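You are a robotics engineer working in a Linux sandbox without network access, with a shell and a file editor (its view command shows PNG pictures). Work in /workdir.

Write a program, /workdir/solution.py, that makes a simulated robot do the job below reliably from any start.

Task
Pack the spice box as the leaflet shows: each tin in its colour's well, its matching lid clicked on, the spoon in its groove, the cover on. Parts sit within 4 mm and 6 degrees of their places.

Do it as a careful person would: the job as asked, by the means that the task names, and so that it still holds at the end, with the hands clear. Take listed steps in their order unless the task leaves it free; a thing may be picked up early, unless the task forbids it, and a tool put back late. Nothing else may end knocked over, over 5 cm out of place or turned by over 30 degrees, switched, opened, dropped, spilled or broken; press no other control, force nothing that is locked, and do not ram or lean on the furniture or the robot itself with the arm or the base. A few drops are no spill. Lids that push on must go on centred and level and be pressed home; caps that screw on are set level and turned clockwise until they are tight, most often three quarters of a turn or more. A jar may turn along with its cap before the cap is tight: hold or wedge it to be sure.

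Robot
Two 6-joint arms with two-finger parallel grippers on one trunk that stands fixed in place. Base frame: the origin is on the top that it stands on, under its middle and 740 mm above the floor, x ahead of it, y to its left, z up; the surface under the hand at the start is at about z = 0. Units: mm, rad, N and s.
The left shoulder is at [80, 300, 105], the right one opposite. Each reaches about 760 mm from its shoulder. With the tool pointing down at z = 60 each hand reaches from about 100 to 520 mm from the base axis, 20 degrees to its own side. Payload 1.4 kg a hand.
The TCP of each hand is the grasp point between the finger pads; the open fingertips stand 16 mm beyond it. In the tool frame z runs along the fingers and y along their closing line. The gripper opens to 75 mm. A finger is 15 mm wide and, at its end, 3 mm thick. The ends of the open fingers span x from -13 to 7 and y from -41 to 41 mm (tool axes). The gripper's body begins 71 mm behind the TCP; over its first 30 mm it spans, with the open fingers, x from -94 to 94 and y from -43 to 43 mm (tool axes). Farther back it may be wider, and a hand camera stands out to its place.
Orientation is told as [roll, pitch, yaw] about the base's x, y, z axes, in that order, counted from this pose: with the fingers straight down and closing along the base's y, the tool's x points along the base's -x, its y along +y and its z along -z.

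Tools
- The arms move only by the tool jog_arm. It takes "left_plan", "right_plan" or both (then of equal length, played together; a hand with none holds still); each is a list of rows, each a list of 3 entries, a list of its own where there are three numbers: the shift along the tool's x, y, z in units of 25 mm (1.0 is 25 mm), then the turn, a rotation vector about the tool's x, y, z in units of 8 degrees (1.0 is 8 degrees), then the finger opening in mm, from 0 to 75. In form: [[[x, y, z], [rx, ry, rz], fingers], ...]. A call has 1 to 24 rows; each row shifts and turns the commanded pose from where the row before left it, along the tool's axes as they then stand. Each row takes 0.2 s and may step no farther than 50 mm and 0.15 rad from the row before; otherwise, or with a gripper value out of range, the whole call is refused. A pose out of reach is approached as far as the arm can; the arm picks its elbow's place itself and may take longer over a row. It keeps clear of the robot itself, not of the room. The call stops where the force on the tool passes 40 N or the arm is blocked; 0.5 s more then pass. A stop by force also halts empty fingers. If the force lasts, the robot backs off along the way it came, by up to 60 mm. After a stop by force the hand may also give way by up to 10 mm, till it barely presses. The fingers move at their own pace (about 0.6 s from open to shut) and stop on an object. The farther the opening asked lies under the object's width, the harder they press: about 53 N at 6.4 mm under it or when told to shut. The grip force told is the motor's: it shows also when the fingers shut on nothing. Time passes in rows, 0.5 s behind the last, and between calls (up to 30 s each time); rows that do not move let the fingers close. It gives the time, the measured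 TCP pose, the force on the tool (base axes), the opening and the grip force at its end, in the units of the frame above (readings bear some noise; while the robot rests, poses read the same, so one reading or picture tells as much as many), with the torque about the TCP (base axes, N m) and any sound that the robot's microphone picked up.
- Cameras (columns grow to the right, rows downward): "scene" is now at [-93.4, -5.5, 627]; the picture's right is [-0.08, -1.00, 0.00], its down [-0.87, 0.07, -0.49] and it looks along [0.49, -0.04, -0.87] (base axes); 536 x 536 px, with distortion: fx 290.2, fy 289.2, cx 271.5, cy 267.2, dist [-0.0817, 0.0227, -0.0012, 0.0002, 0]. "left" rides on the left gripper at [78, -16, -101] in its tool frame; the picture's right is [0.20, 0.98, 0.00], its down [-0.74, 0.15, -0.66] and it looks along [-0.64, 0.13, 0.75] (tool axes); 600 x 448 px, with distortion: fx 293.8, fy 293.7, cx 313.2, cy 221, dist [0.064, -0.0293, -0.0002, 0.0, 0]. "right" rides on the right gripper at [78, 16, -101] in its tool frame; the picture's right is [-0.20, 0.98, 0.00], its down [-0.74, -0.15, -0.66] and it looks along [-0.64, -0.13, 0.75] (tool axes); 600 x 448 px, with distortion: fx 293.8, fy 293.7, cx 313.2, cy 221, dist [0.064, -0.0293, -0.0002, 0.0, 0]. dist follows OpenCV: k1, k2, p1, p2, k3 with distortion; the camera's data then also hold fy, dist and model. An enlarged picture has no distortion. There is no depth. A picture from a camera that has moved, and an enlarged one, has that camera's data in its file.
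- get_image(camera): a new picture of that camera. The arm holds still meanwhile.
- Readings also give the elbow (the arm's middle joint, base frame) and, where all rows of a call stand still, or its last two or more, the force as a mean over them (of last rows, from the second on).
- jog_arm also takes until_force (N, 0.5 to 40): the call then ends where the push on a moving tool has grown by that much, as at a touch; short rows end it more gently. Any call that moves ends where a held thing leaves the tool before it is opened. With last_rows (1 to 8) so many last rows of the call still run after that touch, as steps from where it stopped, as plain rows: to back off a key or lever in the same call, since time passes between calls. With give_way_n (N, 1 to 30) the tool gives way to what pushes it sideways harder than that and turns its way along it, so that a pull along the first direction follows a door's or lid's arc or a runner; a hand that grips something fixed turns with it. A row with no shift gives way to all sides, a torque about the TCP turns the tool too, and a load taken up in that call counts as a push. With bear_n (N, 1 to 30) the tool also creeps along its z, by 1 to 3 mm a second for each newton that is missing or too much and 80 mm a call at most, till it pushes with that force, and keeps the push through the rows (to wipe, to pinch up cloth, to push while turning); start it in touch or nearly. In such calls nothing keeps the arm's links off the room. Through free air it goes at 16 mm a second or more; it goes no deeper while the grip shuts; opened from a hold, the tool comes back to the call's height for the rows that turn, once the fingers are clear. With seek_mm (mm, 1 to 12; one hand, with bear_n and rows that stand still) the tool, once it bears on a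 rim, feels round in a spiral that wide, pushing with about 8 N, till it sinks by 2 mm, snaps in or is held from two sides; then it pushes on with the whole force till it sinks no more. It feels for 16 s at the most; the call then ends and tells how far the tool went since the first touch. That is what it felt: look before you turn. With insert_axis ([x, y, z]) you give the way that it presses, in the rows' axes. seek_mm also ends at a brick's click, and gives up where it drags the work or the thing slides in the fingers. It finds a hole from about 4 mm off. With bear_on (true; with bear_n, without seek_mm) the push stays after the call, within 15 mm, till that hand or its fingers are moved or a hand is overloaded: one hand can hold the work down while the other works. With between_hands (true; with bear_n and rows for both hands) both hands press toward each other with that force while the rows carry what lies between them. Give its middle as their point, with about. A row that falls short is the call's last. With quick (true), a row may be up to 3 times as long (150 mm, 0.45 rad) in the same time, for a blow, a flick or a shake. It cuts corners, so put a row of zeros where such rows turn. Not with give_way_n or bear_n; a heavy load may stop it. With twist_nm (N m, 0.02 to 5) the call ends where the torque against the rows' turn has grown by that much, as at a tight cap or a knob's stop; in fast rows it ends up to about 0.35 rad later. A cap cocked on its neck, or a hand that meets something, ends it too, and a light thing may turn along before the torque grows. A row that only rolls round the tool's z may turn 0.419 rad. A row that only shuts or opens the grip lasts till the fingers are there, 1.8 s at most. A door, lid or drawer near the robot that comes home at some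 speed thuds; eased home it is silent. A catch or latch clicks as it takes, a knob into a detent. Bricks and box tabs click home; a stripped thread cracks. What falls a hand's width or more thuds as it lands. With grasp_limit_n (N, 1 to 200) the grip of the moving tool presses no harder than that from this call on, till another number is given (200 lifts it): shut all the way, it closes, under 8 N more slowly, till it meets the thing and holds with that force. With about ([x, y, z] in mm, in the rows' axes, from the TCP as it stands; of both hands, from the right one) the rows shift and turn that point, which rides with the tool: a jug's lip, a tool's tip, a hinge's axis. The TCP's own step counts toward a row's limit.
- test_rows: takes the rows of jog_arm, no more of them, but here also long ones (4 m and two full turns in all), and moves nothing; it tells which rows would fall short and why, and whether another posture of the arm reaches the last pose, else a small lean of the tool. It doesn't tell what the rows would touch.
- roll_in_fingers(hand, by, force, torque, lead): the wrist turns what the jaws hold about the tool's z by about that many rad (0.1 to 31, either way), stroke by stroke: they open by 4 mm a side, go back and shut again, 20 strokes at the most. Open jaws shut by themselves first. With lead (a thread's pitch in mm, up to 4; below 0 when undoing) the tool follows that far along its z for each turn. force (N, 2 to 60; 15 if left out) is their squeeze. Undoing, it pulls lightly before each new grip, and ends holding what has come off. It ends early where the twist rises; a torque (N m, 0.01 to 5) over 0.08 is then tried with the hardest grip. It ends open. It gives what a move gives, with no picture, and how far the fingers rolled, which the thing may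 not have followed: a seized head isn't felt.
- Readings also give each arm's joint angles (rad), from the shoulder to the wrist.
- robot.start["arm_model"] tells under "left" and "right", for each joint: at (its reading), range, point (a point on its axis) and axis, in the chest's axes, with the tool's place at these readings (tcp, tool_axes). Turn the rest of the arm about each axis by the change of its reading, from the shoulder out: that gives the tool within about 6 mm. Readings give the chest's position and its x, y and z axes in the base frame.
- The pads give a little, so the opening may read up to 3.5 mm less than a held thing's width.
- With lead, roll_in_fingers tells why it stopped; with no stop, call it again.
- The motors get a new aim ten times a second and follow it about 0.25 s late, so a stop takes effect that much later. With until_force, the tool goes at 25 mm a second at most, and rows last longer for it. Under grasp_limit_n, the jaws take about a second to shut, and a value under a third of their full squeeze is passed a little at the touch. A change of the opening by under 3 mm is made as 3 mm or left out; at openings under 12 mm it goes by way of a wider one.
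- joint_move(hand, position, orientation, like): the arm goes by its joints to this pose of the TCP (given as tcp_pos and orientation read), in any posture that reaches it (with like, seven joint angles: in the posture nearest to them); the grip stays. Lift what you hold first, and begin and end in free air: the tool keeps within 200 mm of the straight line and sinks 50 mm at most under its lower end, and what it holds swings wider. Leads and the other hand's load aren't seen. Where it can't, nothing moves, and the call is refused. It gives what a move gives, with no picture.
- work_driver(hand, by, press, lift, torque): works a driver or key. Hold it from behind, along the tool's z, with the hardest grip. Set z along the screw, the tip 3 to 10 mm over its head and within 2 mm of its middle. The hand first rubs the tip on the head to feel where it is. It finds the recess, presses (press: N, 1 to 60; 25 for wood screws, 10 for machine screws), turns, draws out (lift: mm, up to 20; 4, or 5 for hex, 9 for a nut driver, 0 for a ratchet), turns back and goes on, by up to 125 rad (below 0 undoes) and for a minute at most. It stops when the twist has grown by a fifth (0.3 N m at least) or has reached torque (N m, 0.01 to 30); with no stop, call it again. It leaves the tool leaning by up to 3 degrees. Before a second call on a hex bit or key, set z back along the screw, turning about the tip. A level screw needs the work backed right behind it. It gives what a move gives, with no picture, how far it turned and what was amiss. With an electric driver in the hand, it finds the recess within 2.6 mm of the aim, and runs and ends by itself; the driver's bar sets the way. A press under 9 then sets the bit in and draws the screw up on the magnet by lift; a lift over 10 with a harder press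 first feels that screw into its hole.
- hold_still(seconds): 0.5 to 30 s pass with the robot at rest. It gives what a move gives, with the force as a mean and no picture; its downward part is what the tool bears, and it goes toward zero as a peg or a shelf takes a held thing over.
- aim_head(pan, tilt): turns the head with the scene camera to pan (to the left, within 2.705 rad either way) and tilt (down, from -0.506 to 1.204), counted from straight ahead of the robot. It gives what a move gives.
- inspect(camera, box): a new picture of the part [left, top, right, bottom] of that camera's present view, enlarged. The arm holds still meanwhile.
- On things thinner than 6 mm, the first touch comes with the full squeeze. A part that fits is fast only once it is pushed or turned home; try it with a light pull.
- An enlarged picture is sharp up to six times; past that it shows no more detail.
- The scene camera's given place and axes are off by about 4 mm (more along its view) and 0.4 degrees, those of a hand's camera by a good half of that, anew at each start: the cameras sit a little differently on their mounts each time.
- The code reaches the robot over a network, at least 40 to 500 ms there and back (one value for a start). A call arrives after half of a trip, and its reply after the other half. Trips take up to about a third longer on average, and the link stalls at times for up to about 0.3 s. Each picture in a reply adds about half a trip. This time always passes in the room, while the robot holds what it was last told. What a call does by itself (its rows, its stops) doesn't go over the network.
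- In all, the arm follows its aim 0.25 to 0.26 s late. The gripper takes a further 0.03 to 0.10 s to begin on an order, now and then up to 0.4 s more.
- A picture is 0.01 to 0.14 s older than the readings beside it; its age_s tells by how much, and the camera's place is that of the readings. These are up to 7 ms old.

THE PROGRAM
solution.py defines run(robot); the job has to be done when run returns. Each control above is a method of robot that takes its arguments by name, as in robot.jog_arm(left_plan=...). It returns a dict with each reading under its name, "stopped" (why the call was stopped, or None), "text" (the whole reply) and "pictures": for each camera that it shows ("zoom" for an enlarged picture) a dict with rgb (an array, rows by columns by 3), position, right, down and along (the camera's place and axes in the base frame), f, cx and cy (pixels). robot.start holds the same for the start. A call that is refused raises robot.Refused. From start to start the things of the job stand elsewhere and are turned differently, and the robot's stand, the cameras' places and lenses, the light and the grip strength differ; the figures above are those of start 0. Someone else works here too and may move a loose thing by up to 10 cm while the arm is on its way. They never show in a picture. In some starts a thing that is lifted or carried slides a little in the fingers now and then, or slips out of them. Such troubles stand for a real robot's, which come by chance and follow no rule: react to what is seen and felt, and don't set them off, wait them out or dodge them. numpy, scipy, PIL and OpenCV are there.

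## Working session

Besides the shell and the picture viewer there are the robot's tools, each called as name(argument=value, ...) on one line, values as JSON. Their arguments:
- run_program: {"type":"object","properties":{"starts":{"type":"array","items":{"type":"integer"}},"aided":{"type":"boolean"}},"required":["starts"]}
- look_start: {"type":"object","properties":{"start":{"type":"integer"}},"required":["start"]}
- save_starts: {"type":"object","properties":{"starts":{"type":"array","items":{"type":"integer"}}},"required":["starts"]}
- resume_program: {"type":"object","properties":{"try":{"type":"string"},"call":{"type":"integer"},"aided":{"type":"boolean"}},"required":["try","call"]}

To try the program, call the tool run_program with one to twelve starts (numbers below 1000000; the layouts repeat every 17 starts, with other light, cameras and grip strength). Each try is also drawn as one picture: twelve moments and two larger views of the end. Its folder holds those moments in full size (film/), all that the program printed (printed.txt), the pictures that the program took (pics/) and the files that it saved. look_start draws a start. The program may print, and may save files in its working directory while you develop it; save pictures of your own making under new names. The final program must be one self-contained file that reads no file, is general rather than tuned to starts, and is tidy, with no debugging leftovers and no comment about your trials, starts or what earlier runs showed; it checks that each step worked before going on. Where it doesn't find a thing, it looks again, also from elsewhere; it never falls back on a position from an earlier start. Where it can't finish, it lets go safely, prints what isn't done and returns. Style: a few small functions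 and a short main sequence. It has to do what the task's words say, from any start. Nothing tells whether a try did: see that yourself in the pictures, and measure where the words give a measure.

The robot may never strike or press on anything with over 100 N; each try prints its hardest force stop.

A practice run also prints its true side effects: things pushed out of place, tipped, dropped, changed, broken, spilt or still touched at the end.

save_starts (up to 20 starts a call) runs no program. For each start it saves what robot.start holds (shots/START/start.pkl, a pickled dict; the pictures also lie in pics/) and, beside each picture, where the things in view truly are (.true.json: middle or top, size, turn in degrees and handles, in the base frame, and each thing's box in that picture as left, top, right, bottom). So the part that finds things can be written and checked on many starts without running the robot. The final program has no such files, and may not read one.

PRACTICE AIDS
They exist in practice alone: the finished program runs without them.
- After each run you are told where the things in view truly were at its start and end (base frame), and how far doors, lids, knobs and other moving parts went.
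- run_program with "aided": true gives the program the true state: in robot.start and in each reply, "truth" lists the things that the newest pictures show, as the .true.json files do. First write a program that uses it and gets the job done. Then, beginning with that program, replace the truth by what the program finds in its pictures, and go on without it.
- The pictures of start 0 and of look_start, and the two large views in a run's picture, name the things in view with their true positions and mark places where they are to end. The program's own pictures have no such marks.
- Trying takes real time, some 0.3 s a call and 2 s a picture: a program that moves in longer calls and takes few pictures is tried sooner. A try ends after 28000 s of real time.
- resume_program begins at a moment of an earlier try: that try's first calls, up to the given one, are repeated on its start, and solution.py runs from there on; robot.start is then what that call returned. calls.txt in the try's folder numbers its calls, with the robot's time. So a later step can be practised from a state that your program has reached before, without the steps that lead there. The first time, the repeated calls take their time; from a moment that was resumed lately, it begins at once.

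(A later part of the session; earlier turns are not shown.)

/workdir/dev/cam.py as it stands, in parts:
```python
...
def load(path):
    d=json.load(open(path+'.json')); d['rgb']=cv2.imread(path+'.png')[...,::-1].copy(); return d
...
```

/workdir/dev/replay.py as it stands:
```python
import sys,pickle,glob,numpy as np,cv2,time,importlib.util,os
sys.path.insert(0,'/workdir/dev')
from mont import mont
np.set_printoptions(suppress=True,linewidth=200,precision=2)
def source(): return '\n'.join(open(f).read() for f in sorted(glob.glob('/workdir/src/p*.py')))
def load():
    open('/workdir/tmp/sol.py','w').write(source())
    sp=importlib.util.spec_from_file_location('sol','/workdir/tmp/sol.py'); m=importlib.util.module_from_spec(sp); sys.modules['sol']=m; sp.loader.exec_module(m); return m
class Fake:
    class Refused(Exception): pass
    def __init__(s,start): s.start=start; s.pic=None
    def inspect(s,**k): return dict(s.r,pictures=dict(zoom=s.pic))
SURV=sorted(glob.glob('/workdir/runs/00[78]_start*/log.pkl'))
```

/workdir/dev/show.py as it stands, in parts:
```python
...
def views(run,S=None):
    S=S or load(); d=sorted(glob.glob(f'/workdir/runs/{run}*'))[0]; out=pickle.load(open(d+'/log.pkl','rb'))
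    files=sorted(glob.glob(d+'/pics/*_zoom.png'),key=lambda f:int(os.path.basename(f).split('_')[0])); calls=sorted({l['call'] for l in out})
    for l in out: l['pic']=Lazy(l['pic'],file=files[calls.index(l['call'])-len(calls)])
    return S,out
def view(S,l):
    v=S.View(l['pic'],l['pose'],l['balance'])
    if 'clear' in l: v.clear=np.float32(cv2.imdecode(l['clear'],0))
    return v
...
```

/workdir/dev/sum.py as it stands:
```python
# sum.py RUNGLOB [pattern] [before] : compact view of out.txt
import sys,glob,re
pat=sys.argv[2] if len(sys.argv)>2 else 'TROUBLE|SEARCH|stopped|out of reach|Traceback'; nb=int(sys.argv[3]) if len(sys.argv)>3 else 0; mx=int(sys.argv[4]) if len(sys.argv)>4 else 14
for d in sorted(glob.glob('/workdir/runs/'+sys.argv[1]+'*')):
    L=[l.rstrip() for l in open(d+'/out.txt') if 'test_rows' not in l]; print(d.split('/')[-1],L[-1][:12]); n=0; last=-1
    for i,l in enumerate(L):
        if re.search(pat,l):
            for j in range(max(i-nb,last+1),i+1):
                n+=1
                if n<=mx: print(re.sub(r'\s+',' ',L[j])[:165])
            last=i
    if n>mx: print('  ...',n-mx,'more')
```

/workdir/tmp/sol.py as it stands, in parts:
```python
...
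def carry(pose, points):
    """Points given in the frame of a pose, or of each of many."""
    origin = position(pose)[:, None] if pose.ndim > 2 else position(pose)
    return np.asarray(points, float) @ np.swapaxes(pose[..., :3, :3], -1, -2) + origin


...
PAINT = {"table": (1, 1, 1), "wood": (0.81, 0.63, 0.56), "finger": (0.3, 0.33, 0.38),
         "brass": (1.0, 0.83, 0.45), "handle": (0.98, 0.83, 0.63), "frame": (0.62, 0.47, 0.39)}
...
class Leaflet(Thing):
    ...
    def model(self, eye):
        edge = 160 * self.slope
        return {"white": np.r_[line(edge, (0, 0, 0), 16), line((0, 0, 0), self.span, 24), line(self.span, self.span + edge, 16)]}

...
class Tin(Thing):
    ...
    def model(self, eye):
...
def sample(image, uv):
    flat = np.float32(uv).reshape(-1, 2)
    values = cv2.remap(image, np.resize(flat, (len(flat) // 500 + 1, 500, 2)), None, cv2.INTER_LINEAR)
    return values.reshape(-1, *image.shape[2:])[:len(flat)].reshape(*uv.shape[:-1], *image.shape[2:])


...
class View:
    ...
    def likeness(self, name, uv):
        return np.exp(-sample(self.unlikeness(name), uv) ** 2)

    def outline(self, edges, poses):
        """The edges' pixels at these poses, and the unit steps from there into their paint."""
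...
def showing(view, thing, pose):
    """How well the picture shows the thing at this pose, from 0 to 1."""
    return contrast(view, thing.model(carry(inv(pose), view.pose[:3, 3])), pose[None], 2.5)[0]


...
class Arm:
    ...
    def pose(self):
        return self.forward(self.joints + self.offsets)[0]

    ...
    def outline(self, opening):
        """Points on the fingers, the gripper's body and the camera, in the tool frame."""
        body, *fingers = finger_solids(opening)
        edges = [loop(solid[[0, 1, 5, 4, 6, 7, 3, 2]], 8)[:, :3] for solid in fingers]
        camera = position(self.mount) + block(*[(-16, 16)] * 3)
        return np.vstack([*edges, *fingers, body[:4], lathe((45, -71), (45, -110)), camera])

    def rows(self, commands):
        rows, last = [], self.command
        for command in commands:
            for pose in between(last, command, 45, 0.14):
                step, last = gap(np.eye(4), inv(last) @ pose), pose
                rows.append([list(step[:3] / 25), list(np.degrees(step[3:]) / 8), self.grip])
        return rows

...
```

run_program(starts=[101,105,107,109])

```text
start 101: the program ran to its end; ended at 1556 s after 806 calls; force stops 1, the hardest at 40 N; side effects: none; picture: runs/028_start101/film.png
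truly, at the start (base frame, mm): spice box middle [404.0, 126.0, 14.0], turned -89.0 degrees; yellow turmeric tin middle [370.0, 286.0, 20.0], turned -86.0 degrees; black pepper tin middle [354.0, -402.0, 20.0], turned -90.0 degrees; red chilli tin middle [439.0, 357.0, 20.0], turned -91.0 degrees; green fennel tin middle [275.0, 287.0, 20.0], turned -102.0 degrees; white salt tin middle [433.0, -397.0, 20.0], turned -85.0 degrees; brown cumin tin middle [352.0, 396.0, 20.0], turned -83.0 degrees; orange sambar tin middle [285.0, -402.0, 20.0], turned -71.0 degrees; purple mustard tin middle [444.0, 290.0, 20.0], turned -92.0 degrees; blue dal tin middle [278.0, 385.0, 20.0], turned -90.0 degrees; spice box cover middle [390.0, -250.0, 40.0], turned -88.0 degrees; yellow tin lid middle [222.0, 173.0, 12.0], turned 31.0 degrees; black tin lid middle [450.0, -57.0, 12.0], turned 14.0 degrees; red tin lid middle [511.0, 281.0, 12.0], turned -6.0 degrees; green tin lid middle [128.0, -105.0, 12.0], turned -16.0 degrees; white tin lid middle [520.0, 350.0, 12.0], turned 2.0 degrees
truly, at the end (base frame, mm): spice box middle [405.0, 126.0, 14.0], turned -89.0 degrees; yellow turmeric tin middle [370.0, 286.0, 20.0], turned -86.0 degrees; black pepper tin middle [354.0, -402.0, 20.0], turned -90.0 degrees; red chilli tin middle [483.0, 68.0, 28.0], turned -115.0 degrees; green fennel tin middle [275.0, 287.0, 20.0], turned -102.0 degrees; white salt tin middle [433.0, -397.0, 20.0], turned -85.0 degrees; brown cumin tin middle [352.0, 396.0, 20.0], turned -83.0 degrees; orange sambar tin middle [285.0, -402.0, 20.0], turned -71.0 degrees; purple mustard tin middle [444.0, 290.0, 20.0], turned -92.0 degrees; blue dal tin middle [278.0, 385.0, 20.0], turned -90.0 degrees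; spice spoon middle [332.0, -258.0, 64.0], turned -46.0 degrees; spice box cover middle [324.0, -225.0, 40.0], turned -87.0 degrees; black tin lid middle [450.0, -57.0, 12.0], turned 14.0 degrees; red tin lid middle [274.0, 167.0, 27.0], turned -46.0 degrees; green tin lid middle [128.0, -105.0, 12.0], turned -16.0 degrees; white tin lid middle [520.0, 350.0, 12.0], turned 2.0 degrees
red lid:False/7 spoon:False/7

start 105: the program ran to its end; ended at 502 s after 274 calls; force stops 0; side effects: sb spoon is still touched; picture: runs/028_start105/film.png
truly, at the start (base frame, mm): spice box middle [396.0, 108.0, 14.0], turned -89.0 degrees; yellow turmeric tin middle [347.0, 273.0, 20.0], turned -90.0 degrees; black pepper tin middle [340.0, -391.0, 20.0], turned -85.0 degrees; red chilli tin middle [442.0, 385.0, 20.0], turned -114.0 degrees; green fennel tin middle [228.0, 280.0, 20.0], turned -110.0 degrees; white salt tin middle [407.0, -388.0, 20.0], turned -93.0 degrees; brown cumin tin middle [359.0, 370.0, 20.0], turned -103.0 degrees; orange sambar tin middle [218.0, -366.0, 20.0], turned -99.0 degrees; purple mustard tin middle [442.0, 290.0, 20.0], turned -76.0 degrees; blue dal tin middle [241.0, 380.0, 20.0], turned -99.0 degrees; spice spoon middle [560.0, 170.0, 10.0], turned -76.0 degrees; spice box cover middle [399.0, -238.0, 40.0], turned -88.0 degrees; yellow tin lid middle [184.0, 207.0, 12.0], turned 12.0 degrees; black tin lid middle [491.0, -72.0, 12.0], turned 22.0 degrees; red tin lid middle [512.0, 273.0, 12.0], turned 0.0 degrees; green tin lid middle [102.0, -107.0, 12.0], turned 34.0 degrees
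truly, at the end (base frame, mm): spice box middle [396.0, 108.0, 14.0], turned -89.0 degrees; yellow turmeric tin middle [471.0, 170.0, 28.0], turned -102.0 degrees; black pepper tin middle [340.0, -391.0, 20.0], turned -85.0 degrees; red chilli tin middle [442.0, 385.0, 20.0], turned -114.0 degrees; green fennel tin middle [228.0, 280.0, 20.0], turned -110.0 degrees; white salt tin middle [407.0, -388.0, 20.0], turned -93.0 degrees; brown cumin tin middle [359.0, 370.0, 20.0], turned -103.0 degrees; orange sambar tin middle [218.0, -366.0, 20.0], turned -99.0 degrees; purple mustard tin middle [442.0, 290.0, 20.0], turned -76.0 degrees; blue dal tin middle [241.0, 380.0, 20.0], turned -99.0 degrees; spice spoon middle [307.0, -314.0, 180.0], turned 0.0 degrees; spice box cover middle [399.0, -238.0, 40.0], turned -88.0 degrees; yellow tin lid middle [471.0, 170.0, 53.0], turned 3.0 degrees; black tin lid middle [491.0, -72.0, 12.0], turned 22.0 degrees; red tin lid middle [512.0, 273.0, 12.0], turned 0.0 degrees; green tin lid middle [102.0, -107.0, 12.0], turned 34.0 degrees
yellow lid:True/1 spoon:False/7

start 107: the program ran to its end; ended at 929 s after 433 calls; force stops 0; side effects: none; picture: runs/028_start107/film.png
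truly, at the start (base frame, mm): spice box middle [397.0, 111.0, 14.0], turned -87.0 degrees; yellow turmeric tin middle [368.0, 263.0, 20.0], turned -96.0 degrees; black pepper tin middle [352.0, -380.0, 20.0], turned -91.0 degrees; red chilli tin middle [425.0, 376.0, 20.0], turned -83.0 degrees; green fennel tin middle [197.0, 245.0, 20.0], turned -119.0 degrees; white salt tin middle [447.0, -399.0, 20.0], turned -92.0 degrees; brown cumin tin middle [339.0, 347.0, 20.0], turned -98.0 degrees; orange sambar tin middle [175.0, -363.0, 20.0], turned -95.0 degrees; purple mustard tin middle [438.0, 295.0, 20.0], turned -68.0 degrees; blue dal tin middle [205.0, 350.0, 20.0], turned -99.0 degrees; spice spoon middle [586.0, 177.0, 10.0], turned -57.0 degrees; spice box cover middle [403.0, -224.0, 40.0], turned -86.0 degrees; yellow tin lid middle [208.0, 171.0, 12.0], turned 0.0 degrees; black tin lid middle [433.0, -47.0, 12.0], turned -18.0 degrees; red tin lid middle [521.0, 278.0, 12.0], turned 5.0 degrees; green tin lid middle [168.0, -97.0, 12.0], turned -11.0 degrees
truly, at the end (base frame, mm): spice box middle [397.0, 111.0, 14.0], turned -87.0 degrees; yellow turmeric tin middle [368.0, 263.0, 20.0], turned -96.0 degrees; black pepper tin middle [352.0, -380.0, 20.0], turned -91.0 degrees; red chilli tin middle [477.0, 56.0, 28.0], turned -123.0 degrees; green fennel tin middle [197.0, 245.0, 20.0], turned -119.0 degrees; white salt tin middle [447.0, -399.0, 20.0], turned -92.0 degrees; brown cumin tin middle [339.0, 347.0, 20.0], turned -98.0 degrees; orange sambar tin middle [175.0, -363.0, 20.0], turned -95.0 degrees; purple mustard tin middle [438.0, 295.0, 20.0], turned -68.0 degrees; blue dal tin middle [205.0, 350.0, 20.0], turned -99.0 degrees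; spice spoon middle [306.0, 106.0, 30.0], turned -87.0 degrees; spice box cover middle [403.0, -224.0, 40.0], turned -86.0 degrees; yellow tin lid middle [208.0, 171.0, 12.0], turned 0.0 degrees; black tin lid middle [476.0, -28.0, 12.0], turned -8.0 degrees; red tin lid middle [477.0, 56.0, 53.0], turned -69.0 degrees; green tin lid middle [168.0, -97.0, 12.0], turned -11.0 degrees
red lid:True/4 spoon:True/1

start 109: the program ran to its end; ended at 756 s after 419 calls; force stops 0; side effects: none; picture: runs/028_start109/film.png
truly, at the start (base frame, mm): spice box middle [408.0, 111.0, 14.0], turned -88.0 degrees; yellow turmeric tin middle [358.0, 273.0, 20.0], turned -104.0 degrees; black pepper tin middle [373.0, -383.0, 20.0], turned -93.0 degrees; red chilli tin middle [437.0, 396.0, 20.0], turned -74.0 degrees; green fennel tin middle [266.0, 284.0, 20.0], turned -107.0 degrees; white salt tin middle [442.0, -388.0, 20.0], turned -112.0 degrees; brown cumin tin middle [359.0, 367.0, 20.0], turned -74.0 degrees; orange sambar tin middle [225.0, -288.0, 20.0], turned -54.0 degrees; purple mustard tin middle [442.0, 271.0, 20.0], turned -90.0 degrees; blue dal tin middle [155.0, 284.0, 20.0], turned -54.0 degrees; spice box cover middle [404.0, -230.0, 40.0], turned -92.0 degrees; yellow tin lid middle [221.0, 187.0, 12.0], turned 32.0 degrees; black tin lid middle [478.0, -65.0, 12.0], turned 30.0 degrees; red tin lid middle [511.0, 264.0, 12.0], turned 4.0 degrees; green tin lid middle [142.0, -127.0, 12.0], turned 34.0 degrees; white tin lid middle [514.0, 374.0, 12.0], turned -13.0 degrees
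truly, at the end (base frame, mm): spice box middle [408.0, 111.0, 14.0], turned -88.0 degrees; yellow turmeric tin middle [482.0, 174.0, 28.0], turned -110.0 degrees; black pepper tin middle [373.0, -383.0, 20.0], turned -93.0 degrees; red chilli tin middle [437.0, 396.0, 20.0], turned -74.0 degrees; green fennel tin middle [266.0, 284.0, 20.0], turned -107.0 degrees; white salt tin middle [442.0, -388.0, 20.0], turned -112.0 degrees; brown cumin tin middle [368.0, 364.0, 20.0], turned -71.0 degrees; orange sambar tin middle [225.0, -288.0, 20.0], turned -54.0 degrees; purple mustard tin middle [442.0, 271.0, 20.0], turned -90.0 degrees; blue dal tin middle [155.0, 284.0, 20.0], turned -54.0 degrees; spice spoon middle [317.0, 106.0, 30.0], turned -88.0 degrees; spice box cover middle [404.0, -230.0, 40.0], turned -92.0 degrees; black tin lid middle [478.0, -65.0, 12.0], turned 30.0 degrees; red tin lid middle [511.0, 264.0, 12.0], turned 4.0 degrees; white tin lid middle [514.0, 374.0, 12.0], turned -13.0 degrees; brown tin lid middle [558.0, -380.0, 12.0], turned 1.0 degrees
yellow lid:True/3 spoon:True/2
```

```bash
cd /workdir && python dev/sum.py 028 'DROPPED|TROUBLE|anywhere|  pick |let_go yaw|stopped|Traceback' 0 48
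```

```text
028_start101 1555.9 #806 
 92.4 #43 pick left red tin [447.4 342.4 31.7] yaw 1 lean 19 roll -1
 113.4 #66 let_go yaw -20 lean 19 roll -1 in box [ 0.9 1.5 -1. ] F [-0.1, 1.1, -0.1]
 116.7 #71 pick left red lid [515.1 262.5 19.1] yaw -2 lean 20 roll 0
 130.6 #85 DROPPED red lid [285.6 159. 35.4]
 189.9 #126 anywhere red lid mid [275.4 154.7 26.2] axis [-0.7 -0.1 0.7] tilt 45 views 34-52
 221.2 #128 pick left red lid [258.3 156.8 39.3] yaw -74 lean 39 roll 48
 226.8 #133 TROUBLE the red lid is not where it was
 287.3 #174 anywhere red lid mid [275.5 156. 25.3] axis [-0.7 -0. 0.7] tilt 44 views 56-74
 318.6 #176 pick left red lid [258.8 158.9 38.8] yaw -75 lean 39 roll 46
 324.4 #181 TROUBLE the red lid is not where it was
 384.7 #222 anywhere red lid mid [364.6 173.1 25.3] axis [0.3 0.2 0.9] tilt 20 views 78-96
 416.1 #224 pick left red lid [366.6 179.3 45.9] yaw -20 lean 9 roll -18
 423.8 #232 TROUBLE the red lid is not in the fingers
 483.0 #273 anywhere red lid mid [363.2 173.9 26.5] axis [0.2 0.2 0.9] tilt 20 views 100-118
 514.4 #275 pick left red lid [364.2 180.8 47. ] yaw -15 lean 11 roll -19
 517.0 #278 TROUBLE the red lid is not where it was
 576.9 #319 anywhere red lid mid [512.7 60.4 11.6] axis [-0.2 -0.2 -1. ] tilt 162 views 121-139
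 608.5 #321 pick left red lid [509.4 61. 20.7] yaw 15 lean 19 roll -8
 613.8 #324 TROUBLE the red lid is not where it was
 674.5 #365 anywhere red lid mid [280.1 177.4 11.9] axis [ 0. -0. 1.] tilt 1 views 142-160
 705.9 #367 pick left red lid [276.5 179.1 33.2] yaw -27 lean 19 roll 0
 708.3 #370 TROUBLE the red lid is not where it was
 768.2 #411 anywhere red lid mid [519.7 64.3 8.3] axis [0.1 0.1 1. ] tilt 8 views 163-181
 799.6 #413 pick left red lid [515.8 65.4 29.4] yaw 15 lean 20 roll -6
 803.5 #416 TROUBLE the red lid is not where it was
 803.5 #417 pick left spoon [610.7 146.6 11. ] yaw -76 lean 39 roll 9
 833.1 #446 DROPPED spoon [239.8 -88.7 44.8]
 894.3 #487 anywhere spoon mid [228.6 -92.9 6. ] axis [ 0. -1. 0.2] tilt 79 views 188-206
 925.9 #489 pick left spoon [233.3 -88.2 19.3] yaw -7 lean -20 roll -22
 942.9 #502 TROUBLE the spoon can't be brought to its place
 954.0 #509 let_go yaw 28 lean -21 roll -1 in box [192.4 -69. -12. ] F [-0.1, -0.2, 3.0]
1017.5 #553 anywhere spoon mid [246.3 -90.2 12.5] axis [-0.4 0.9 0.1] tilt 82 views 213-231
1017.5 #554 pick right spoon [240. -90.6 25.6] yaw 50 lean 22 roll -22
1056.6 #562 > jog_arm {} {'stopped': 'stopped in row 1 (right hand): the force on the tool passed its limit at 40 N (the readings are from after the stop); the comma
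1056.6 #562 TROUBLE the spoon is not in the fingers
1120.1 #605 anywhere spoon mid [ 314.8 -267. 63.2] axis [-0. -0. 1.] tilt 1 views 235-253
1151.5 #610 pick left spoon [ 313.6 -257.5 76.4] yaw -30 lean 34 roll -36
1161.7 #616 TROUBLE the spoon is not where it was
1223.2 #657 anywhere spoon mid [ 311.5 -270.1 75.5] axis [ 0.5 0.7 -0.6] tilt 123 views 257-275
1223.2 #658 pick right spoon [ 312.3 -262.4 88. ] yaw -51 lean 28 roll -19
1256.8 #661 TROUBLE the spoon is not where it was
1320.1 #703 anywhere spoon mid [494.3 124.6 30.5] axis [-0. -0. 1.] tilt 1 views 278-296
1351.4 #705 pick left spoon [494.4 132.1 45.6] yaw -92 lean 35 roll 1
1355.5 #708 TROUBLE the spoon is not where it was
1416.6 #749 anywhere spoon mid [451.5 198.2 18.7] axis [-0. 0. 1.] tilt 2 views 299-317
1448.0 #751 pick left spoon [443.5 198.9 33.5] yaw -4 lean 37 roll -0
1456.9 #759 TROUBLE the spoon is not in the fingers
1516.6 #800 anywhere spoon mid [511.4 160.3 20.7] axis [-0.6 0.4 0.7] tilt 48 views 321-339
  ... 2 more
028_start105  502.3 #274 
 107.0 #43 pick left yellow tin [333.9 285.5 35.5] yaw -5 lean 19 roll -2
 134.1 #65 let_go yaw -19 lean 19 roll -2 in box [ 0.2 -0.9 -0.9] F [-0.1, -0.4, 2.2]
 138.0 #71 pick left yellow lid [169.4 207.1 30.3] yaw -6 lean 20 roll -0
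 158.9 #85 DROPPED yellow lid [403.1 99.7 34.4]
 232.7 #126 anywhere yellow lid mid [399.5 99. 35.2] axis [-0.1 -0. 1. ] tilt 5 views 34-52
 264.8 #128 pick left yellow lid [394.1 100.6 56.1] yaw -36 lean 22 roll 5
 292.7 #149 let_go yaw -15 lean 23 roll 1 in box [ 1.8 -1.6 -2. ] F [-1.1, 0.8, 2.2]
 296.9 #153 pick left spoon [554.1 185.8 16.4] yaw -74 lean 34 roll -2
 332.0 #183 DROPPED spoon [200.4 -68.7 45.3]
 407.9 #224 anywhere spoon mid [183.2 -56.8 8.7] axis [-0.5 0.9 0. ] tilt 90 views 64-82
 407.9 #225 pick right spoon [191.4 -56.6 20.9] yaw 41 lean -31 roll 24
 457.2 #237 TROUBLE the spoon can't be brought to its place
 461.6 #241 TROUBLE the spoon can't be brought to its place
 466.0 #245 TROUBLE the spoon can't be brought to its place
 470.4 #249 TROUBLE the spoon can't be brought to its place
 474.8 #253 TROUBLE the spoon can't be brought to its place
 479.4 #257 TROUBLE the spoon can't be brought to its place
 483.8 #261 TROUBLE the spoon can't be brought to its place
 488.2 #265 TROUBLE the spoon can't be brought to its place
 488.2 #265 TROUBLE the spoon can't be brought to its place
 492.6 #269 TROUBLE the spoon can't be brought to its place
 497.2 #273 TROUBLE the spoon can't be brought to its place
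028_start107  928.7 #433 
 109.1 #43 pick left red tin [416.2 376. 36.5] yaw 8 lean 19 roll -0
 136.3 #62 let_go yaw -28 lean 20 roll -1 in box [-0.1 -0.7 -0.3] F [0.0, 0.0, 0.5]
 140.8 #67 pick left red lid [514.3 279.3 20.2] yaw -1 lean 20 roll 0
 161.3 #81 DROPPED red lid [428.1 13. 34.3]
 237.3 #122 anywhere red lid mid [445. -19.6 24.4] axis [-0. 0. 1.] tilt 1 views 33-51
 269.5 #124 pick left red lid [444. -15.1 45.5] yaw -76 lean 21 roll -0
 282.2 #132 TROUBLE the red lid is not in the fingers
 358.7 #173 anywhere red lid mid [494.3 -61.1 14.7] axis [-0. -0. -1.] tilt 179 views 55-73
 358.7 #174 pick right red lid [493.8 -65. 25.9] yaw 83 lean 19 roll -0
 418.0 #190 let_go yaw 75 lean -19 roll -15 in box [-239.7 -99.6 -15.3] F [-1.0, 2.1, 9.2]
 503.7 #235 anywhere red lid mid [236.7 -68.8 19.5] axis [ 0. -0.7 -0.7] tilt 138 views 79-97
 503.7 #236 pick right red lid [236.3 -70.8 22.2] yaw 91 lean 36 roll -7
 560.5 #251 let_go yaw 119 lean -43 roll -2 in box [-220.8 -100.6 -6.1] F [-0.6, 1.4, 14.8]
 650.3 #297 anywhere red lid mid [242.6 -48.2 10.2] axis [ 0.1 -0. 1. ] tilt 7 views 103-121
 682.6 #299 pick left red lid [243.2 -44.6 31.5] yaw -62 lean 16 roll -6
 738.5 #337 let_go yaw -27 lean 10 roll -1 in box [-0.1 -2.8 -2.6] F [-3.4, 1.5, 1.8]
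 742.7 #341 pick left spoon [577.4 183.4 17.5] yaw -57 lean 35 roll -1
 777.0 #367 DROPPED spoon [284.8 -67.2 44.3]
 856.0 #408 anywhere spoon mid [281.4 -71.6 10.3] axis [ 0. -0. 1.] tilt 2 views 137-155
 888.1 #410 pick left spoon [274.3 -74.1 25.3] yaw 35 lean 35 roll -10
 918.0 #428 let_go yaw -86 lean 37 roll -0 in box [-0.1 0.7 -0.1] F [0.3, -0.5, 1.8]
028_start109  755.5 #419 
 95.0 #43 pick left yellow tin [346.6 278.7 35.5] yaw -8 lean 19 roll -1
 113.5 #62 let_go yaw -16 lean 20 roll -1 in box [-0.1 0.4 -0.9] F [1.3, 0.2, 1.0]
 116.9 #68 pick left yellow lid [210.5 189.4 24.5] yaw -24 lean 20 roll -0
 131.9 #82 DROPPED yellow lid [345.9 207. 34.6]
 194.3 #123 anywhere yellow lid mid [353.4 276.2 13.6] axis [-0.1 -0.6 -0.8] tilt 144 views 33-51
 225.8 #125 pick left yellow lid [352.3 279.9 24.8] yaw 61 lean -14 roll -14
 246.5 #140 let_go yaw -28 lean 50 roll -33 in box [-278.1 -249. -17.2] F [-0.3, 2.5, 3.2]
 312.5 #184 anywhere yellow lid mid [207.7 -92.4 8.6] axis [ 0.2 -0.5 -0.8] tilt 145 views 57-75
 312.5 #185 pick right yellow lid [208.2 -94.7 11.1] yaw 110 lean 43 roll -6
 364.8 #202 let_go yaw 122 lean -39 roll -1 in box [-259.1 -244.8 -13.8] F [-2.0, -2.0, 9.2]
 438.1 #248 anywhere yellow lid mid [213.1 -70.4 5.9] axis [-0.1 -0. 1. ] tilt 4 views 81-99
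 469.6 #250 pick left yellow lid [209.9 -66.6 27. ] yaw -67 lean 21 roll 4
 497.5 #274 let_go yaw -10 lean 21 roll 1 in box [ 1.1 0.6 -1.7] F [0.5, 0.0, 3.9]
 500.9 #278 pick left spoon [601. 174.9 12.7] yaw -81 lean 36 roll 8
 529.3 #302 DROPPED spoon [327.4 -55.5 43.8]
 592.4 #343 anywhere spoon mid [334.1 -50.9 7.4] axis [0. 0. 1.] tilt 2 views 112-130
 624.0 #345 pick left spoon [332.1 -43.7 22.5] yaw -70 lean 35 roll -2
 630.9 #352 TROUBLE the spoon is not where it was
 694.2 #393 anywhere spoon mid [334.1 -50.2 7. ] axis [ 0.1 -0. 1. ] tilt 3 views 135-153
 725.8 #395 pick left spoon [332.5 -43.3 22.3] yaw -68 lean 33 roll -4
 746.2 #414 let_go yaw -88 lean 33 roll -1 in box [1.4 0.8 0.5] F [0.0, 0.9, 1.4]
```

```bash
cd /workdir && f(){ awk -v a=$2 -v b=$3 '$1>=a && $1<=b' runs/$1/out.txt | sed 's/  */ /g' | cut -c1-200; }; f 028_start101 221 227; echo; f 028_start101 925 954 | uniq | awk '!/test_rows/ || n++<4'; echo;  f 028_start101 1017 1057 | grep -v test_rows | tail -9; echo; f 028_start105 407.9 458 | grep -v spot | awk '!/test_rows/ || n++<4' | tail -16; echo; f 028_start109 624 631
```

```text
 221.2 #127 move r travel [ 300. -310. 200.] err [-0.3 -1. -0.2] [-0.2 0. 0.1] F [0.3, -0.5, -0.5] w 75.00
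 221.2 #128 pick left red lid [258.3 156.8 39.3] yaw -74 lean 39 roll 48
 225.5 #129 move l travel [258.3 156.8 84.3] err [ 0.3 -1. -0.5] [-0.1 0.1 0.1] F [0.1, -0.1, 0.8] w 40.00
 225.5 #130 fit look_at red lid v53 0.96/98 sc0.14 d [ 3.7 -3.4 0.5] [-1.9 -3.9 -5.1] at [284.7 151.7 21. ]
 226.8 #131 move l pick [249. 143.7 64. ] err [ 0. 1.4 -1.3] [0.7 0. 0.3] F [0.5, -0.5, -0.9] w 40.00
 226.8 #132 fit look_at red lid v54 0.88/90 sc0.01 d [-0.3 -0.5 -0.4] [ 2. 0.1 -1.6] at [284.4 151.2 20.6]
 226.8 #133 spot red lidNone
 226.8 #133 TROUBLE the red lid is not where it was
 226.8 #133 == advance red lid None
 226.8 #133 SEARCH red lid

 925.9 #488 move r travel [ 300. -310. 200.] err [ 0.1 -0.7 -0.6] [-0. 0.1 -0. ] F [0.2, 1.0, 0.5] w 40.00
 925.9 #489 pick left spoon [233.3 -88.2 19.3] yaw -7 lean -20 roll -22
 931.2 #490 move l travel [233.3 -88.2 64.3] err [0.1 0.6 2. ] [-0.2 -0.5 -0.4] F [-0.1, 1.1, 1.1] w 39.50
 931.2 #491 fit look_at spoon v207 0.83/154 sc0.81 d [-6.3 -1.1 4. ] [11.3 0.7 -0.5] at [222.2 -85.1 8.4]
 932.9 #492 move l pick [226.9 -80.4 46.6] err [ 1.2 0.9 -3.5] [ 0.6 0.1 -0.1] F [1.3, -1.8, 0.3] w 39.50
 932.9 #493 fit look_at spoon v208 0.84/158 sc0.60 d [1.6 0. 0.7] [ 1.7 -0.7 0.4] at [223.8 -85.1 9.1]
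 934.2 #494 move l pick [228.5 -89.8 22. ] err [0.3 0.9 4.1] [-0. -0.2 -0.1] F [1.7, 2.1, 5.0] w 39.50
 934.2 #495 fit look_at spoon v209 0.83/128 sc0.45 d [-2.5 -0.3 1.6] [-1.7 3. -0.9] at [221.3 -85.4 10.6]
 935.3 #496 move l pick [226.1 -90.2 23.9] err [1.1 0.7 2.6] [-0. -0. 0.] F [-1.2, 0.6, -0.2] w 39.50
 937.3 #498 move l pick [226.4 -90. 51.5] err [ 2.5 -1.2 1.1] [-0.3 -0.3 0.1] F [-1.0, 0.3, 0.1] w 17.90
 937.3 #499 fit look_at_load spoon v210 0.97/122 sc0.57 d [-0.1 -0.2 -1.4] [-0.3 -0.7 0.5] at [224. -88.1 34.8]
 937.3 #499 set_down spoon
 942.9 #501 move l travel [237.1 -64.6 89.2] err [ 0.9 1.9 -2.8] [0.5 0.5 0.6] F [-0.7, 0.2, 0.9] w 17.90
 942.9 #502 fit look_at_load spoon v211 0.84/109 sc0.23 d [-0. 2.6 0.1] [ 4.2 0. -0.3] at [241. -75.3 76.2]
 942.9 #502 TROUBLE the spoon can't be brought to its place
 944.2 #503 move l recover [238.3 -62.7 111.3] err [-0.5 0.1 2.8] [-0.4 -0.5 -0.1] F [0.6, -0.3, -1.8] w 17.90
 944.2 #503 set_down spoon
 951.0 #506 move l travel [247.8 -85.3 65.4] err [ 2.9 -1.3 -2.2] [-0.2 0. 0.2] F [-0.1, -0.3, 0.8] w 17.90
 951.0 #507 fit look_at_load spoon v212 0.94/121 sc0.60 d [ 0. 0.5 -2.2] [-0.9 -3.5 0.1] at [242.9 -80.8 47.6]
 952.4 #508 move l set_down [248.8 -85.7 34. ] err [ 0.7 0.5 -0.7] [0.1 0.1 0.4] F [0.4, -0.2, 0.3] w 17.90
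 954.0 #509 move l set_down [248.8 -85.7 14. ] err [-2.3 -2.4 10.4] [-1.1 0.7 -0. ] F [-0.1, -0.2, 3.0] w 17.90
 954.0 #509 let_go yaw 28 lean -21 roll -1 in box [192.4 -69. -12. ] F [-0.1, -0.2, 3.0]

1052.4 #557 move r pick [239.9 -82.4 52.1] err [-0.5 0. -0.3] [ 0. -0.1 -0.1] F [0.3, -0.2, 0.4] w 40.00
1052.4 #558 fit look_at spoon v233 0.54/102 sc0.42 d [ 8.5 3.3 -5.8] [-6.6 -9.4 2.9] at [265.3 -93.7 8.9]
1054.3 #559 move r pick [254.1 -86.3 19.6] err [-3.2 1.4 6.8] [-0.4 0.1 0.7] F [-4.6, -1.3, 10.9] w 39.80
1054.3 #560 fit look_at spoon v234 0.50/92 sc0.34 d [3.6 0.8 0.6] [ 0.2 2.4 -0.4] at [268.9 -92.9 9.4]
1055.8 #561 move r pick [257.7 -85.4 20.4] err [-6.3 0.3 6. ] [-0.3 0.6 1.3] F [-7.8, -1.4, 13.9] w 39.80
1056.6 #562 > jog_arm {} {'stopped': 'stopped in row 1 (right hand): the force on the tool passed its limit at 40 N (the readings are from after the stop); the commanded pose is now the measured one',
1056.6 #562 TROUBLE the spoon is not in the fingers
1056.6 #562 == advance spoon None
1056.6 #562 SEARCH spoon

 407.9 #223 move r travel [ 300. -310. 200.] err [-0.9 1.8 -0. ] [ 0.2 -0. 0.1] F [-0.2, 0.4, -1.3] w 75.00
 407.9 #224 anywhere spoon mid [183.2 -56.8 8.7] axis [-0.5 0.9 0. ] tilt 90 views 64-82
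 407.9 #225 pick right spoon [191.4 -56.6 20.9] yaw 41 lean -31 roll 24
 442.9 #226 move r travel [191.4 -56.6 65.9] err [ 2.4 0.5 -0.6] [ 0.2 -0.4 0.4] F [-1.7, -1.6, -1.3] w 40.00
 442.9 #227 fit look_at spoon v83 0.82/153 sc0.64 d [-0.8 2.1 8.6] [-1.4 -1.5 -0.2] at [186.8 -62.5 17.3]
 444.7 #228 move r pick [194.8 -62.5 54.1] err [2.1 1.4 0.5] [ 0.5 -0.3 0.1] F [-0.8, -0.6, 0.4] w 40.00
 444.7 #229 fit look_at spoon v84 0.81/153 sc0.67 d [ 1.5 -0.6 -0.3] [-0. 0.5 -0.4] at [188.3 -63.1 17. ]
 446.8 #230 move r pick [192.1 -55.1 28.9] err [0.6 0.2 0.5] [ 0. -0.3 -0.1] F [4.7, -0.8, 7.4] w 40.00
 446.8 #231 fit look_at spoon v85 0.80/133 sc0.54 d [-1.4 1.3 0.4] [-0.3 0.8 0.4] at [187. -61.9 17.4]
 450.1 #233 move r pick [190. -54. 57.7] err [-0.7 -1.3 -1.5] [-0.5 0.5 -0. ] F [0.3, -0.2, -0.5] w 17.80
 450.1 #234 fit look_at_load spoon v86 0.94/122 sc0.54 d [-0.1 -0.8 -3.2] [-5.4 -1.2 1.9] at [184.2 -63.1 38. ]
 450.1 #234 set_down spoon
 457.2 #236 move r travel [190.9 -74.6 90.3] err [0.9 0.5 0.5] [-0.1 -0.2 -0.5] F [-0.2, -0.8, 1.6] w 18.10
 457.2 #237 fit look_at_load spoon v87 0.91/137 sc0.54 d [-0. -1.4 -0. ] [ 1.6 -0.9 -1.5] at [201.1 -61.1 80. ]
 457.2 #237 TROUBLE the spoon can't be brought to its place

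 624.0 #344 move r travel [ 300. -310. 200.] err [ 0.3 0.2 -0.3] [-0.1 0.2 -0.5] F [0.1, 0.9, -0.8] w 74.90
 624.0 #345 pick left spoon [332.1 -43.7 22.5] yaw -70 lean 35 roll -2
 628.1 #346 move l travel [332.1 -43.7 67.5] err [-1.4 0.4 -1.2] [-0.2 0.1 -0.1] F [-1.3, 1.2, 0.1] w 34.20
 628.1 #347 fit look_at spoon v131 0.80/142 sc0.42 d [-3.8 -0.5 0.4] [ 0. -1.3 -0.1] at [330. -51.5 -1.3]
 629.5 #348 move l pick [328.7 -43.9 47.8] err [-0.6 1.9 -0.4] [ 0.1 0.1 -0. ] F [1.1, 0.1, 1.6] w 34.20
 629.5 #349 fit look_at spoon v132 0.70/130 sc0.40 d [ 0.1 0.2 -0.1] [-0.1 0.2 0.1] at [330.1 -51.4 -1.3]
 630.9 #350 move l pick [328.1 -44. 22.8] err [-1.9 -0.9 -0.2] [ 0.1 0.1 -0.2] F [0.0, -0.1, 0.8] w 34.20
 630.9 #351 fit look_at spoon v133 0.46/88 sc0.12 d [-1.3 2.9 1.2] [0.6 0.2 0.4] at [328.8 -48.5 -0.1]
 630.9 #352 spot spoonNone
 630.9 #352 TROUBLE the spoon is not where it was
 630.9 #352 == advance spoon None
 630.9 #352 SEARCH spoon
```

```bash
cd /workdir && python dev/show.py 028_start101 53 54 t1050 028_start105 t450 028_start109 132 133
```

```text
(no output)
```

View /workdir/tmp/a.png

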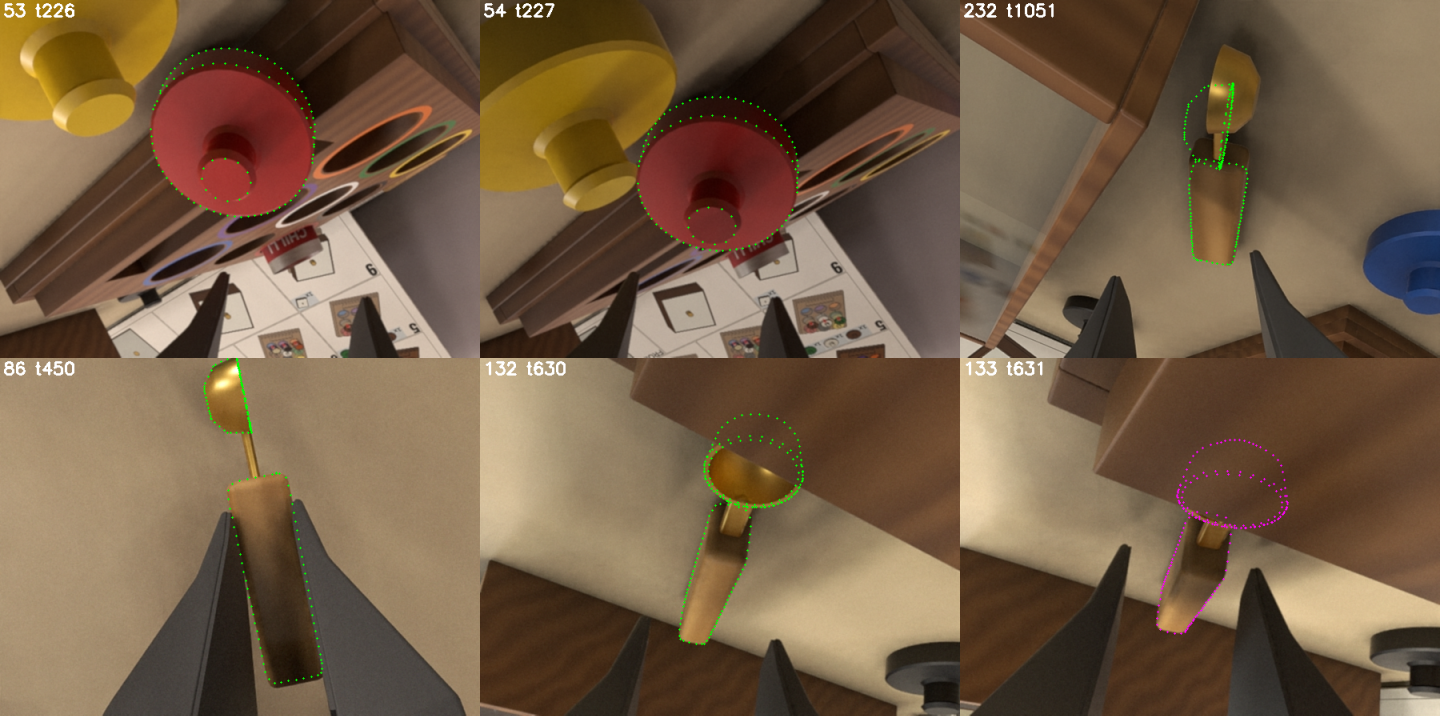

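```bash
cd /workdir && python dev/show.py 028_start101 211 028_start105 87; grep -v test_rows runs/028_start109/out.txt | awk '$1>=225 && $1<=250' | sed 's/  */ /g' | cut -c1-170 | tail -12; grep -v test_rows runs/028_start107/out.txt | awk '$1>=269 && $1<=283' | sed 's/  */ /g' | cut -c1-170 | tail -11
```

```text
 237.7 #134 move l pick [347.6 278.5 53.8] err [-0.9 0.4 -0.6] [-0. 0.3 0.2] F [0.0, -0.9, -1.2] w 48.00
 237.7 #135 fit look_at_load yellow lid v55 0.81/80 sc0.22 d [ 1.1 1.3 -5.6] [-3.7 -3. 3. ] at [349.6 280.9 42.8]
 237.7 #135 set_down yellow lid
 243.2 #137 move l travel [192.8 -71.8 67.4] err [ 1.1 -1. -1.4] [0.1 0.2 0.3] F [-0.5, 0.1, -0.3] w 48.00
 243.2 #138 fit look_at_load yellow lid v56 0.79/77 sc0.23 d [-1.5 1.5 0.4] [ 0.3 0. -0. ] at [199.6 -79.4 65.3]
 244.8 #139 move l set_down [194.1 -73.2 34. ] err [ 0.4 0.7 -0.5] [0.1 0.2 0.1] F [-0.2, -0.2, 0.7] w 48.00
 246.5 #140 move l set_down [194.1 -73.2 14. ] err [ 1.6 -7.4 10.1] [-2.3 -1. -0.2] F [-0.3, 2.5, 3.2] w 48.30
 246.5 #140 let_go yaw -28 lean 50 roll -33 in box [-278.1 -249. -17.2] F [-0.3, 2.5, 3.2]
 247.4 #141 move l let_go [195.7 -80.6 24.2] err [ 0.2 -0.5 1.2] [-0.2 -0.1 -0. ] F [-0.9, -0.7, -0.7] w 48.30
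 250.0 #143 move l let_go [209.6 -71.6 70.8] err [-0.4 -1.5 0.4] [-0.1 0. -0.3] F [0.0, 0.3, -1.5] w 60.20
 250.0 #143 == advance yellow lid None
 250.0 #143 SEARCH yellow lid
 269.5 #124 pick left red lid [444. -15.1 45.5] yaw -76 lean 21 roll -0
 274.2 #125 move l travel [444. -15.1 90.5] err [-1. -0.3 4.6] [-0.4 -0.6 0.1] F [-1.8, 1.3, -0.4] w 39.80
 274.2 #126 fit look_at red lid v52 0.61/62 sc0.23 d [-5.4 -8.5 8.6] [-1.4 1. -1.4] at [439.6 -28.2 24.9]
 276.4 #127 move l pick [439. -23.1 79.1] err [ 1.2 -0.1 2.3] [-0.1 -0.2 0.1] F [0.6, -0.8, 1.2] w 39.80
 276.4 #128 fit look_at red lid v53 0.70/71 sc0.23 d [-0.2 -0.3 0.1] [-1.1 -1.2 -0.6] at [439.5 -28.5 25. ]
 278.6 #129 move l pick [438.5 -23.1 54.2] err [-0. 1.6 -4.7] [0.5 0.7 0.2] F [2.3, -1.7, 0.1] w 39.80
 278.6 #130 fit look_at red lid v54 0.69/62 sc0.25 d [ 1.1 -0.6 -3.8] [-0.2 0.4 0.5] at [440.5 -29.1 21.2]
 280.6 #131 move l pick [439.6 -23.6 50.3] err [ 0.1 0.9 -1. ] [ 0.1 0. -0. ] F [2.8, -2.3, 0.0] w 39.80
 282.2 #132 TROUBLE the red lid is not in the fingers
 282.2 #132 == advance red lid None
 282.2 #132 SEARCH red lid
```

View /workdir/tmp/a.png

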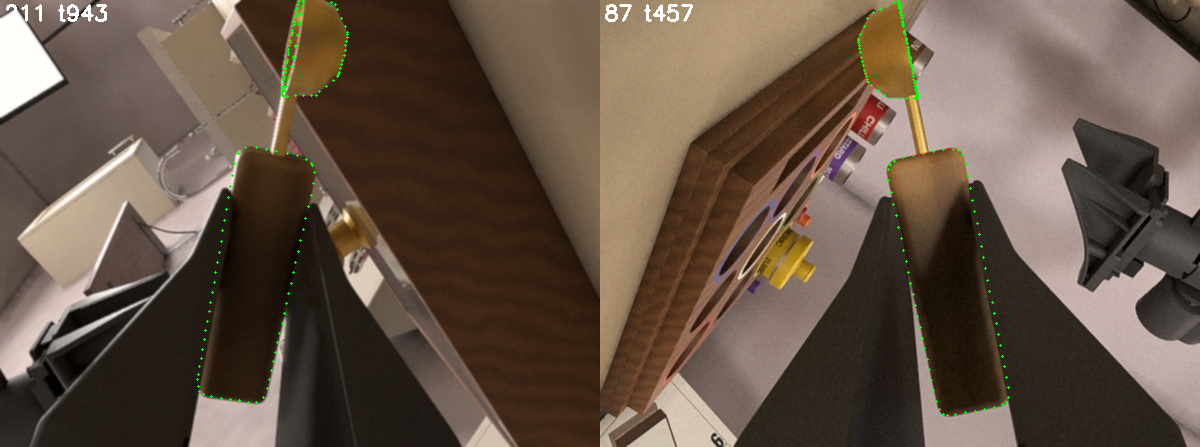

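```bash
cd /workdir && cat > tmp/col.py <<'E'
import sys; sys.path.insert(0,'/workdir/dev')
from show import *
S=load(); inv=np.linalg.inv; rows=[]
def inside(v,t,P):
    m=t.model(S.carry(inv(P),v.pose[:3,3])); a=b=0
    for paint in S.PAINT.keys()&m:
        uv,inw=v.outline(m[paint],P); pr=uv+inw*2.5*v.focal/np.linalg.norm(P[:3,3]-v.pose[:3,3]); s=S.sample(v.clear,pr); a+=(v.likeness(paint,pr)*s).sum(); b+=(s.sum()+len(s))/2
    return a/b
for d in sorted(glob.glob('/workdir/runs/'+sys.argv[1])):
    _,L=views(d.split('/')[-1],S)
    for i,l in enumerate(L):
        for f in l['fits']:
            if f['who']=='look_at' and ' ' in f['name'] and f['share']>=.4:
                v=view(S,l); v.clear=np.float32(cv2.imdecode(f['clear'],0)); c,k=f['name'].split(); K=S.Tin if k=='tin' else S.Lid
                sh=S.showing(v,K(c),f['pose'])
                if f['share']+2*sh<.8: continue
                sc={o:inside(v,K(o),f['pose']) for o in S.SETS}; own=sc.pop(c); o=max(sc,key=sc.get)
                rows.append((own/sc[o],own,sh,f['share'],d[-12:],i,f['name'],o))
rows.sort(); print(len(rows))
for r in rows[:16]: print(*[f"{x:.2f}" if not isinstance(x,(str,int)) else x for x in r])
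print(); rows.sort(key=lambda r:r[1])
for r in rows[:12]: print(*[f"{x:.2f}" if not isinstance(x,(str,int)) else x for x in r])
E
python tmp/col.py '02[678]*'
```

```text
259
0.05 0.03 0.02 0.85 027_start101 171 yellow lid red
0.06 0.05 0.04 0.93 027_start101 175 yellow lid red
0.06 0.05 0.04 0.95 027_start101 174 yellow lid red
0.07 0.05 0.03 0.96 027_start101 170 yellow lid red
0.07 0.05 0.03 0.91 027_start101 176 yellow lid red
0.11 0.07 0.07 0.95 027_start101 169 yellow lid red
0.23 0.11 0.11 0.65 028_start101 119 red lid orange
0.51 0.29 0.29 0.69 028_start101 97 red lid orange
0.64 0.30 0.29 0.77 028_start101 98 red lid orange
0.69 0.28 0.21 0.52 026_start104 144 red tin brown
0.86 0.29 0.23 0.67 028_start101 99 red lid orange
1.06 0.32 0.20 0.75 027_start101 46 yellow tin orange
1.28 0.48 0.17 0.78 027_start107 173 yellow lid orange
1.31 0.42 0.31 0.82 027_start105 46 yellow tin orange
1.37 0.18 0.03 0.94 028_start101 76 red lid orange
1.38 0.20 0.01 0.88 028_start101 54 red lid orange

0.05 0.03 0.02 0.85 027_start101 171 yellow lid red
0.07 0.05 0.03 0.96 027_start101 170 yellow lid red
0.06 0.05 0.04 0.93 027_start101 175 yellow lid red
0.06 0.05 0.04 0.95 027_start101 174 yellow lid red
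0.07 0.05 0.03 0.91 027_start101 176 yellow lid red
0.11 0.07 0.07 0.95 027_start101 169 yellow lid red
0.23 0.11 0.11 0.65 028_start101 119 red lid orange
3.74 0.16 0.13 0.59 026_start104 103 red tin orange
1.37 0.18 0.03 0.94 028_start101 76 red lid orange
1.38 0.20 0.01 0.88 028_start101 54 red lid orange
3.07 0.20 0.18 0.92 027_start105 166 yellow lid orange
2.21 0.25 0.24 0.92 027_start105 167 yellow lid orange
```

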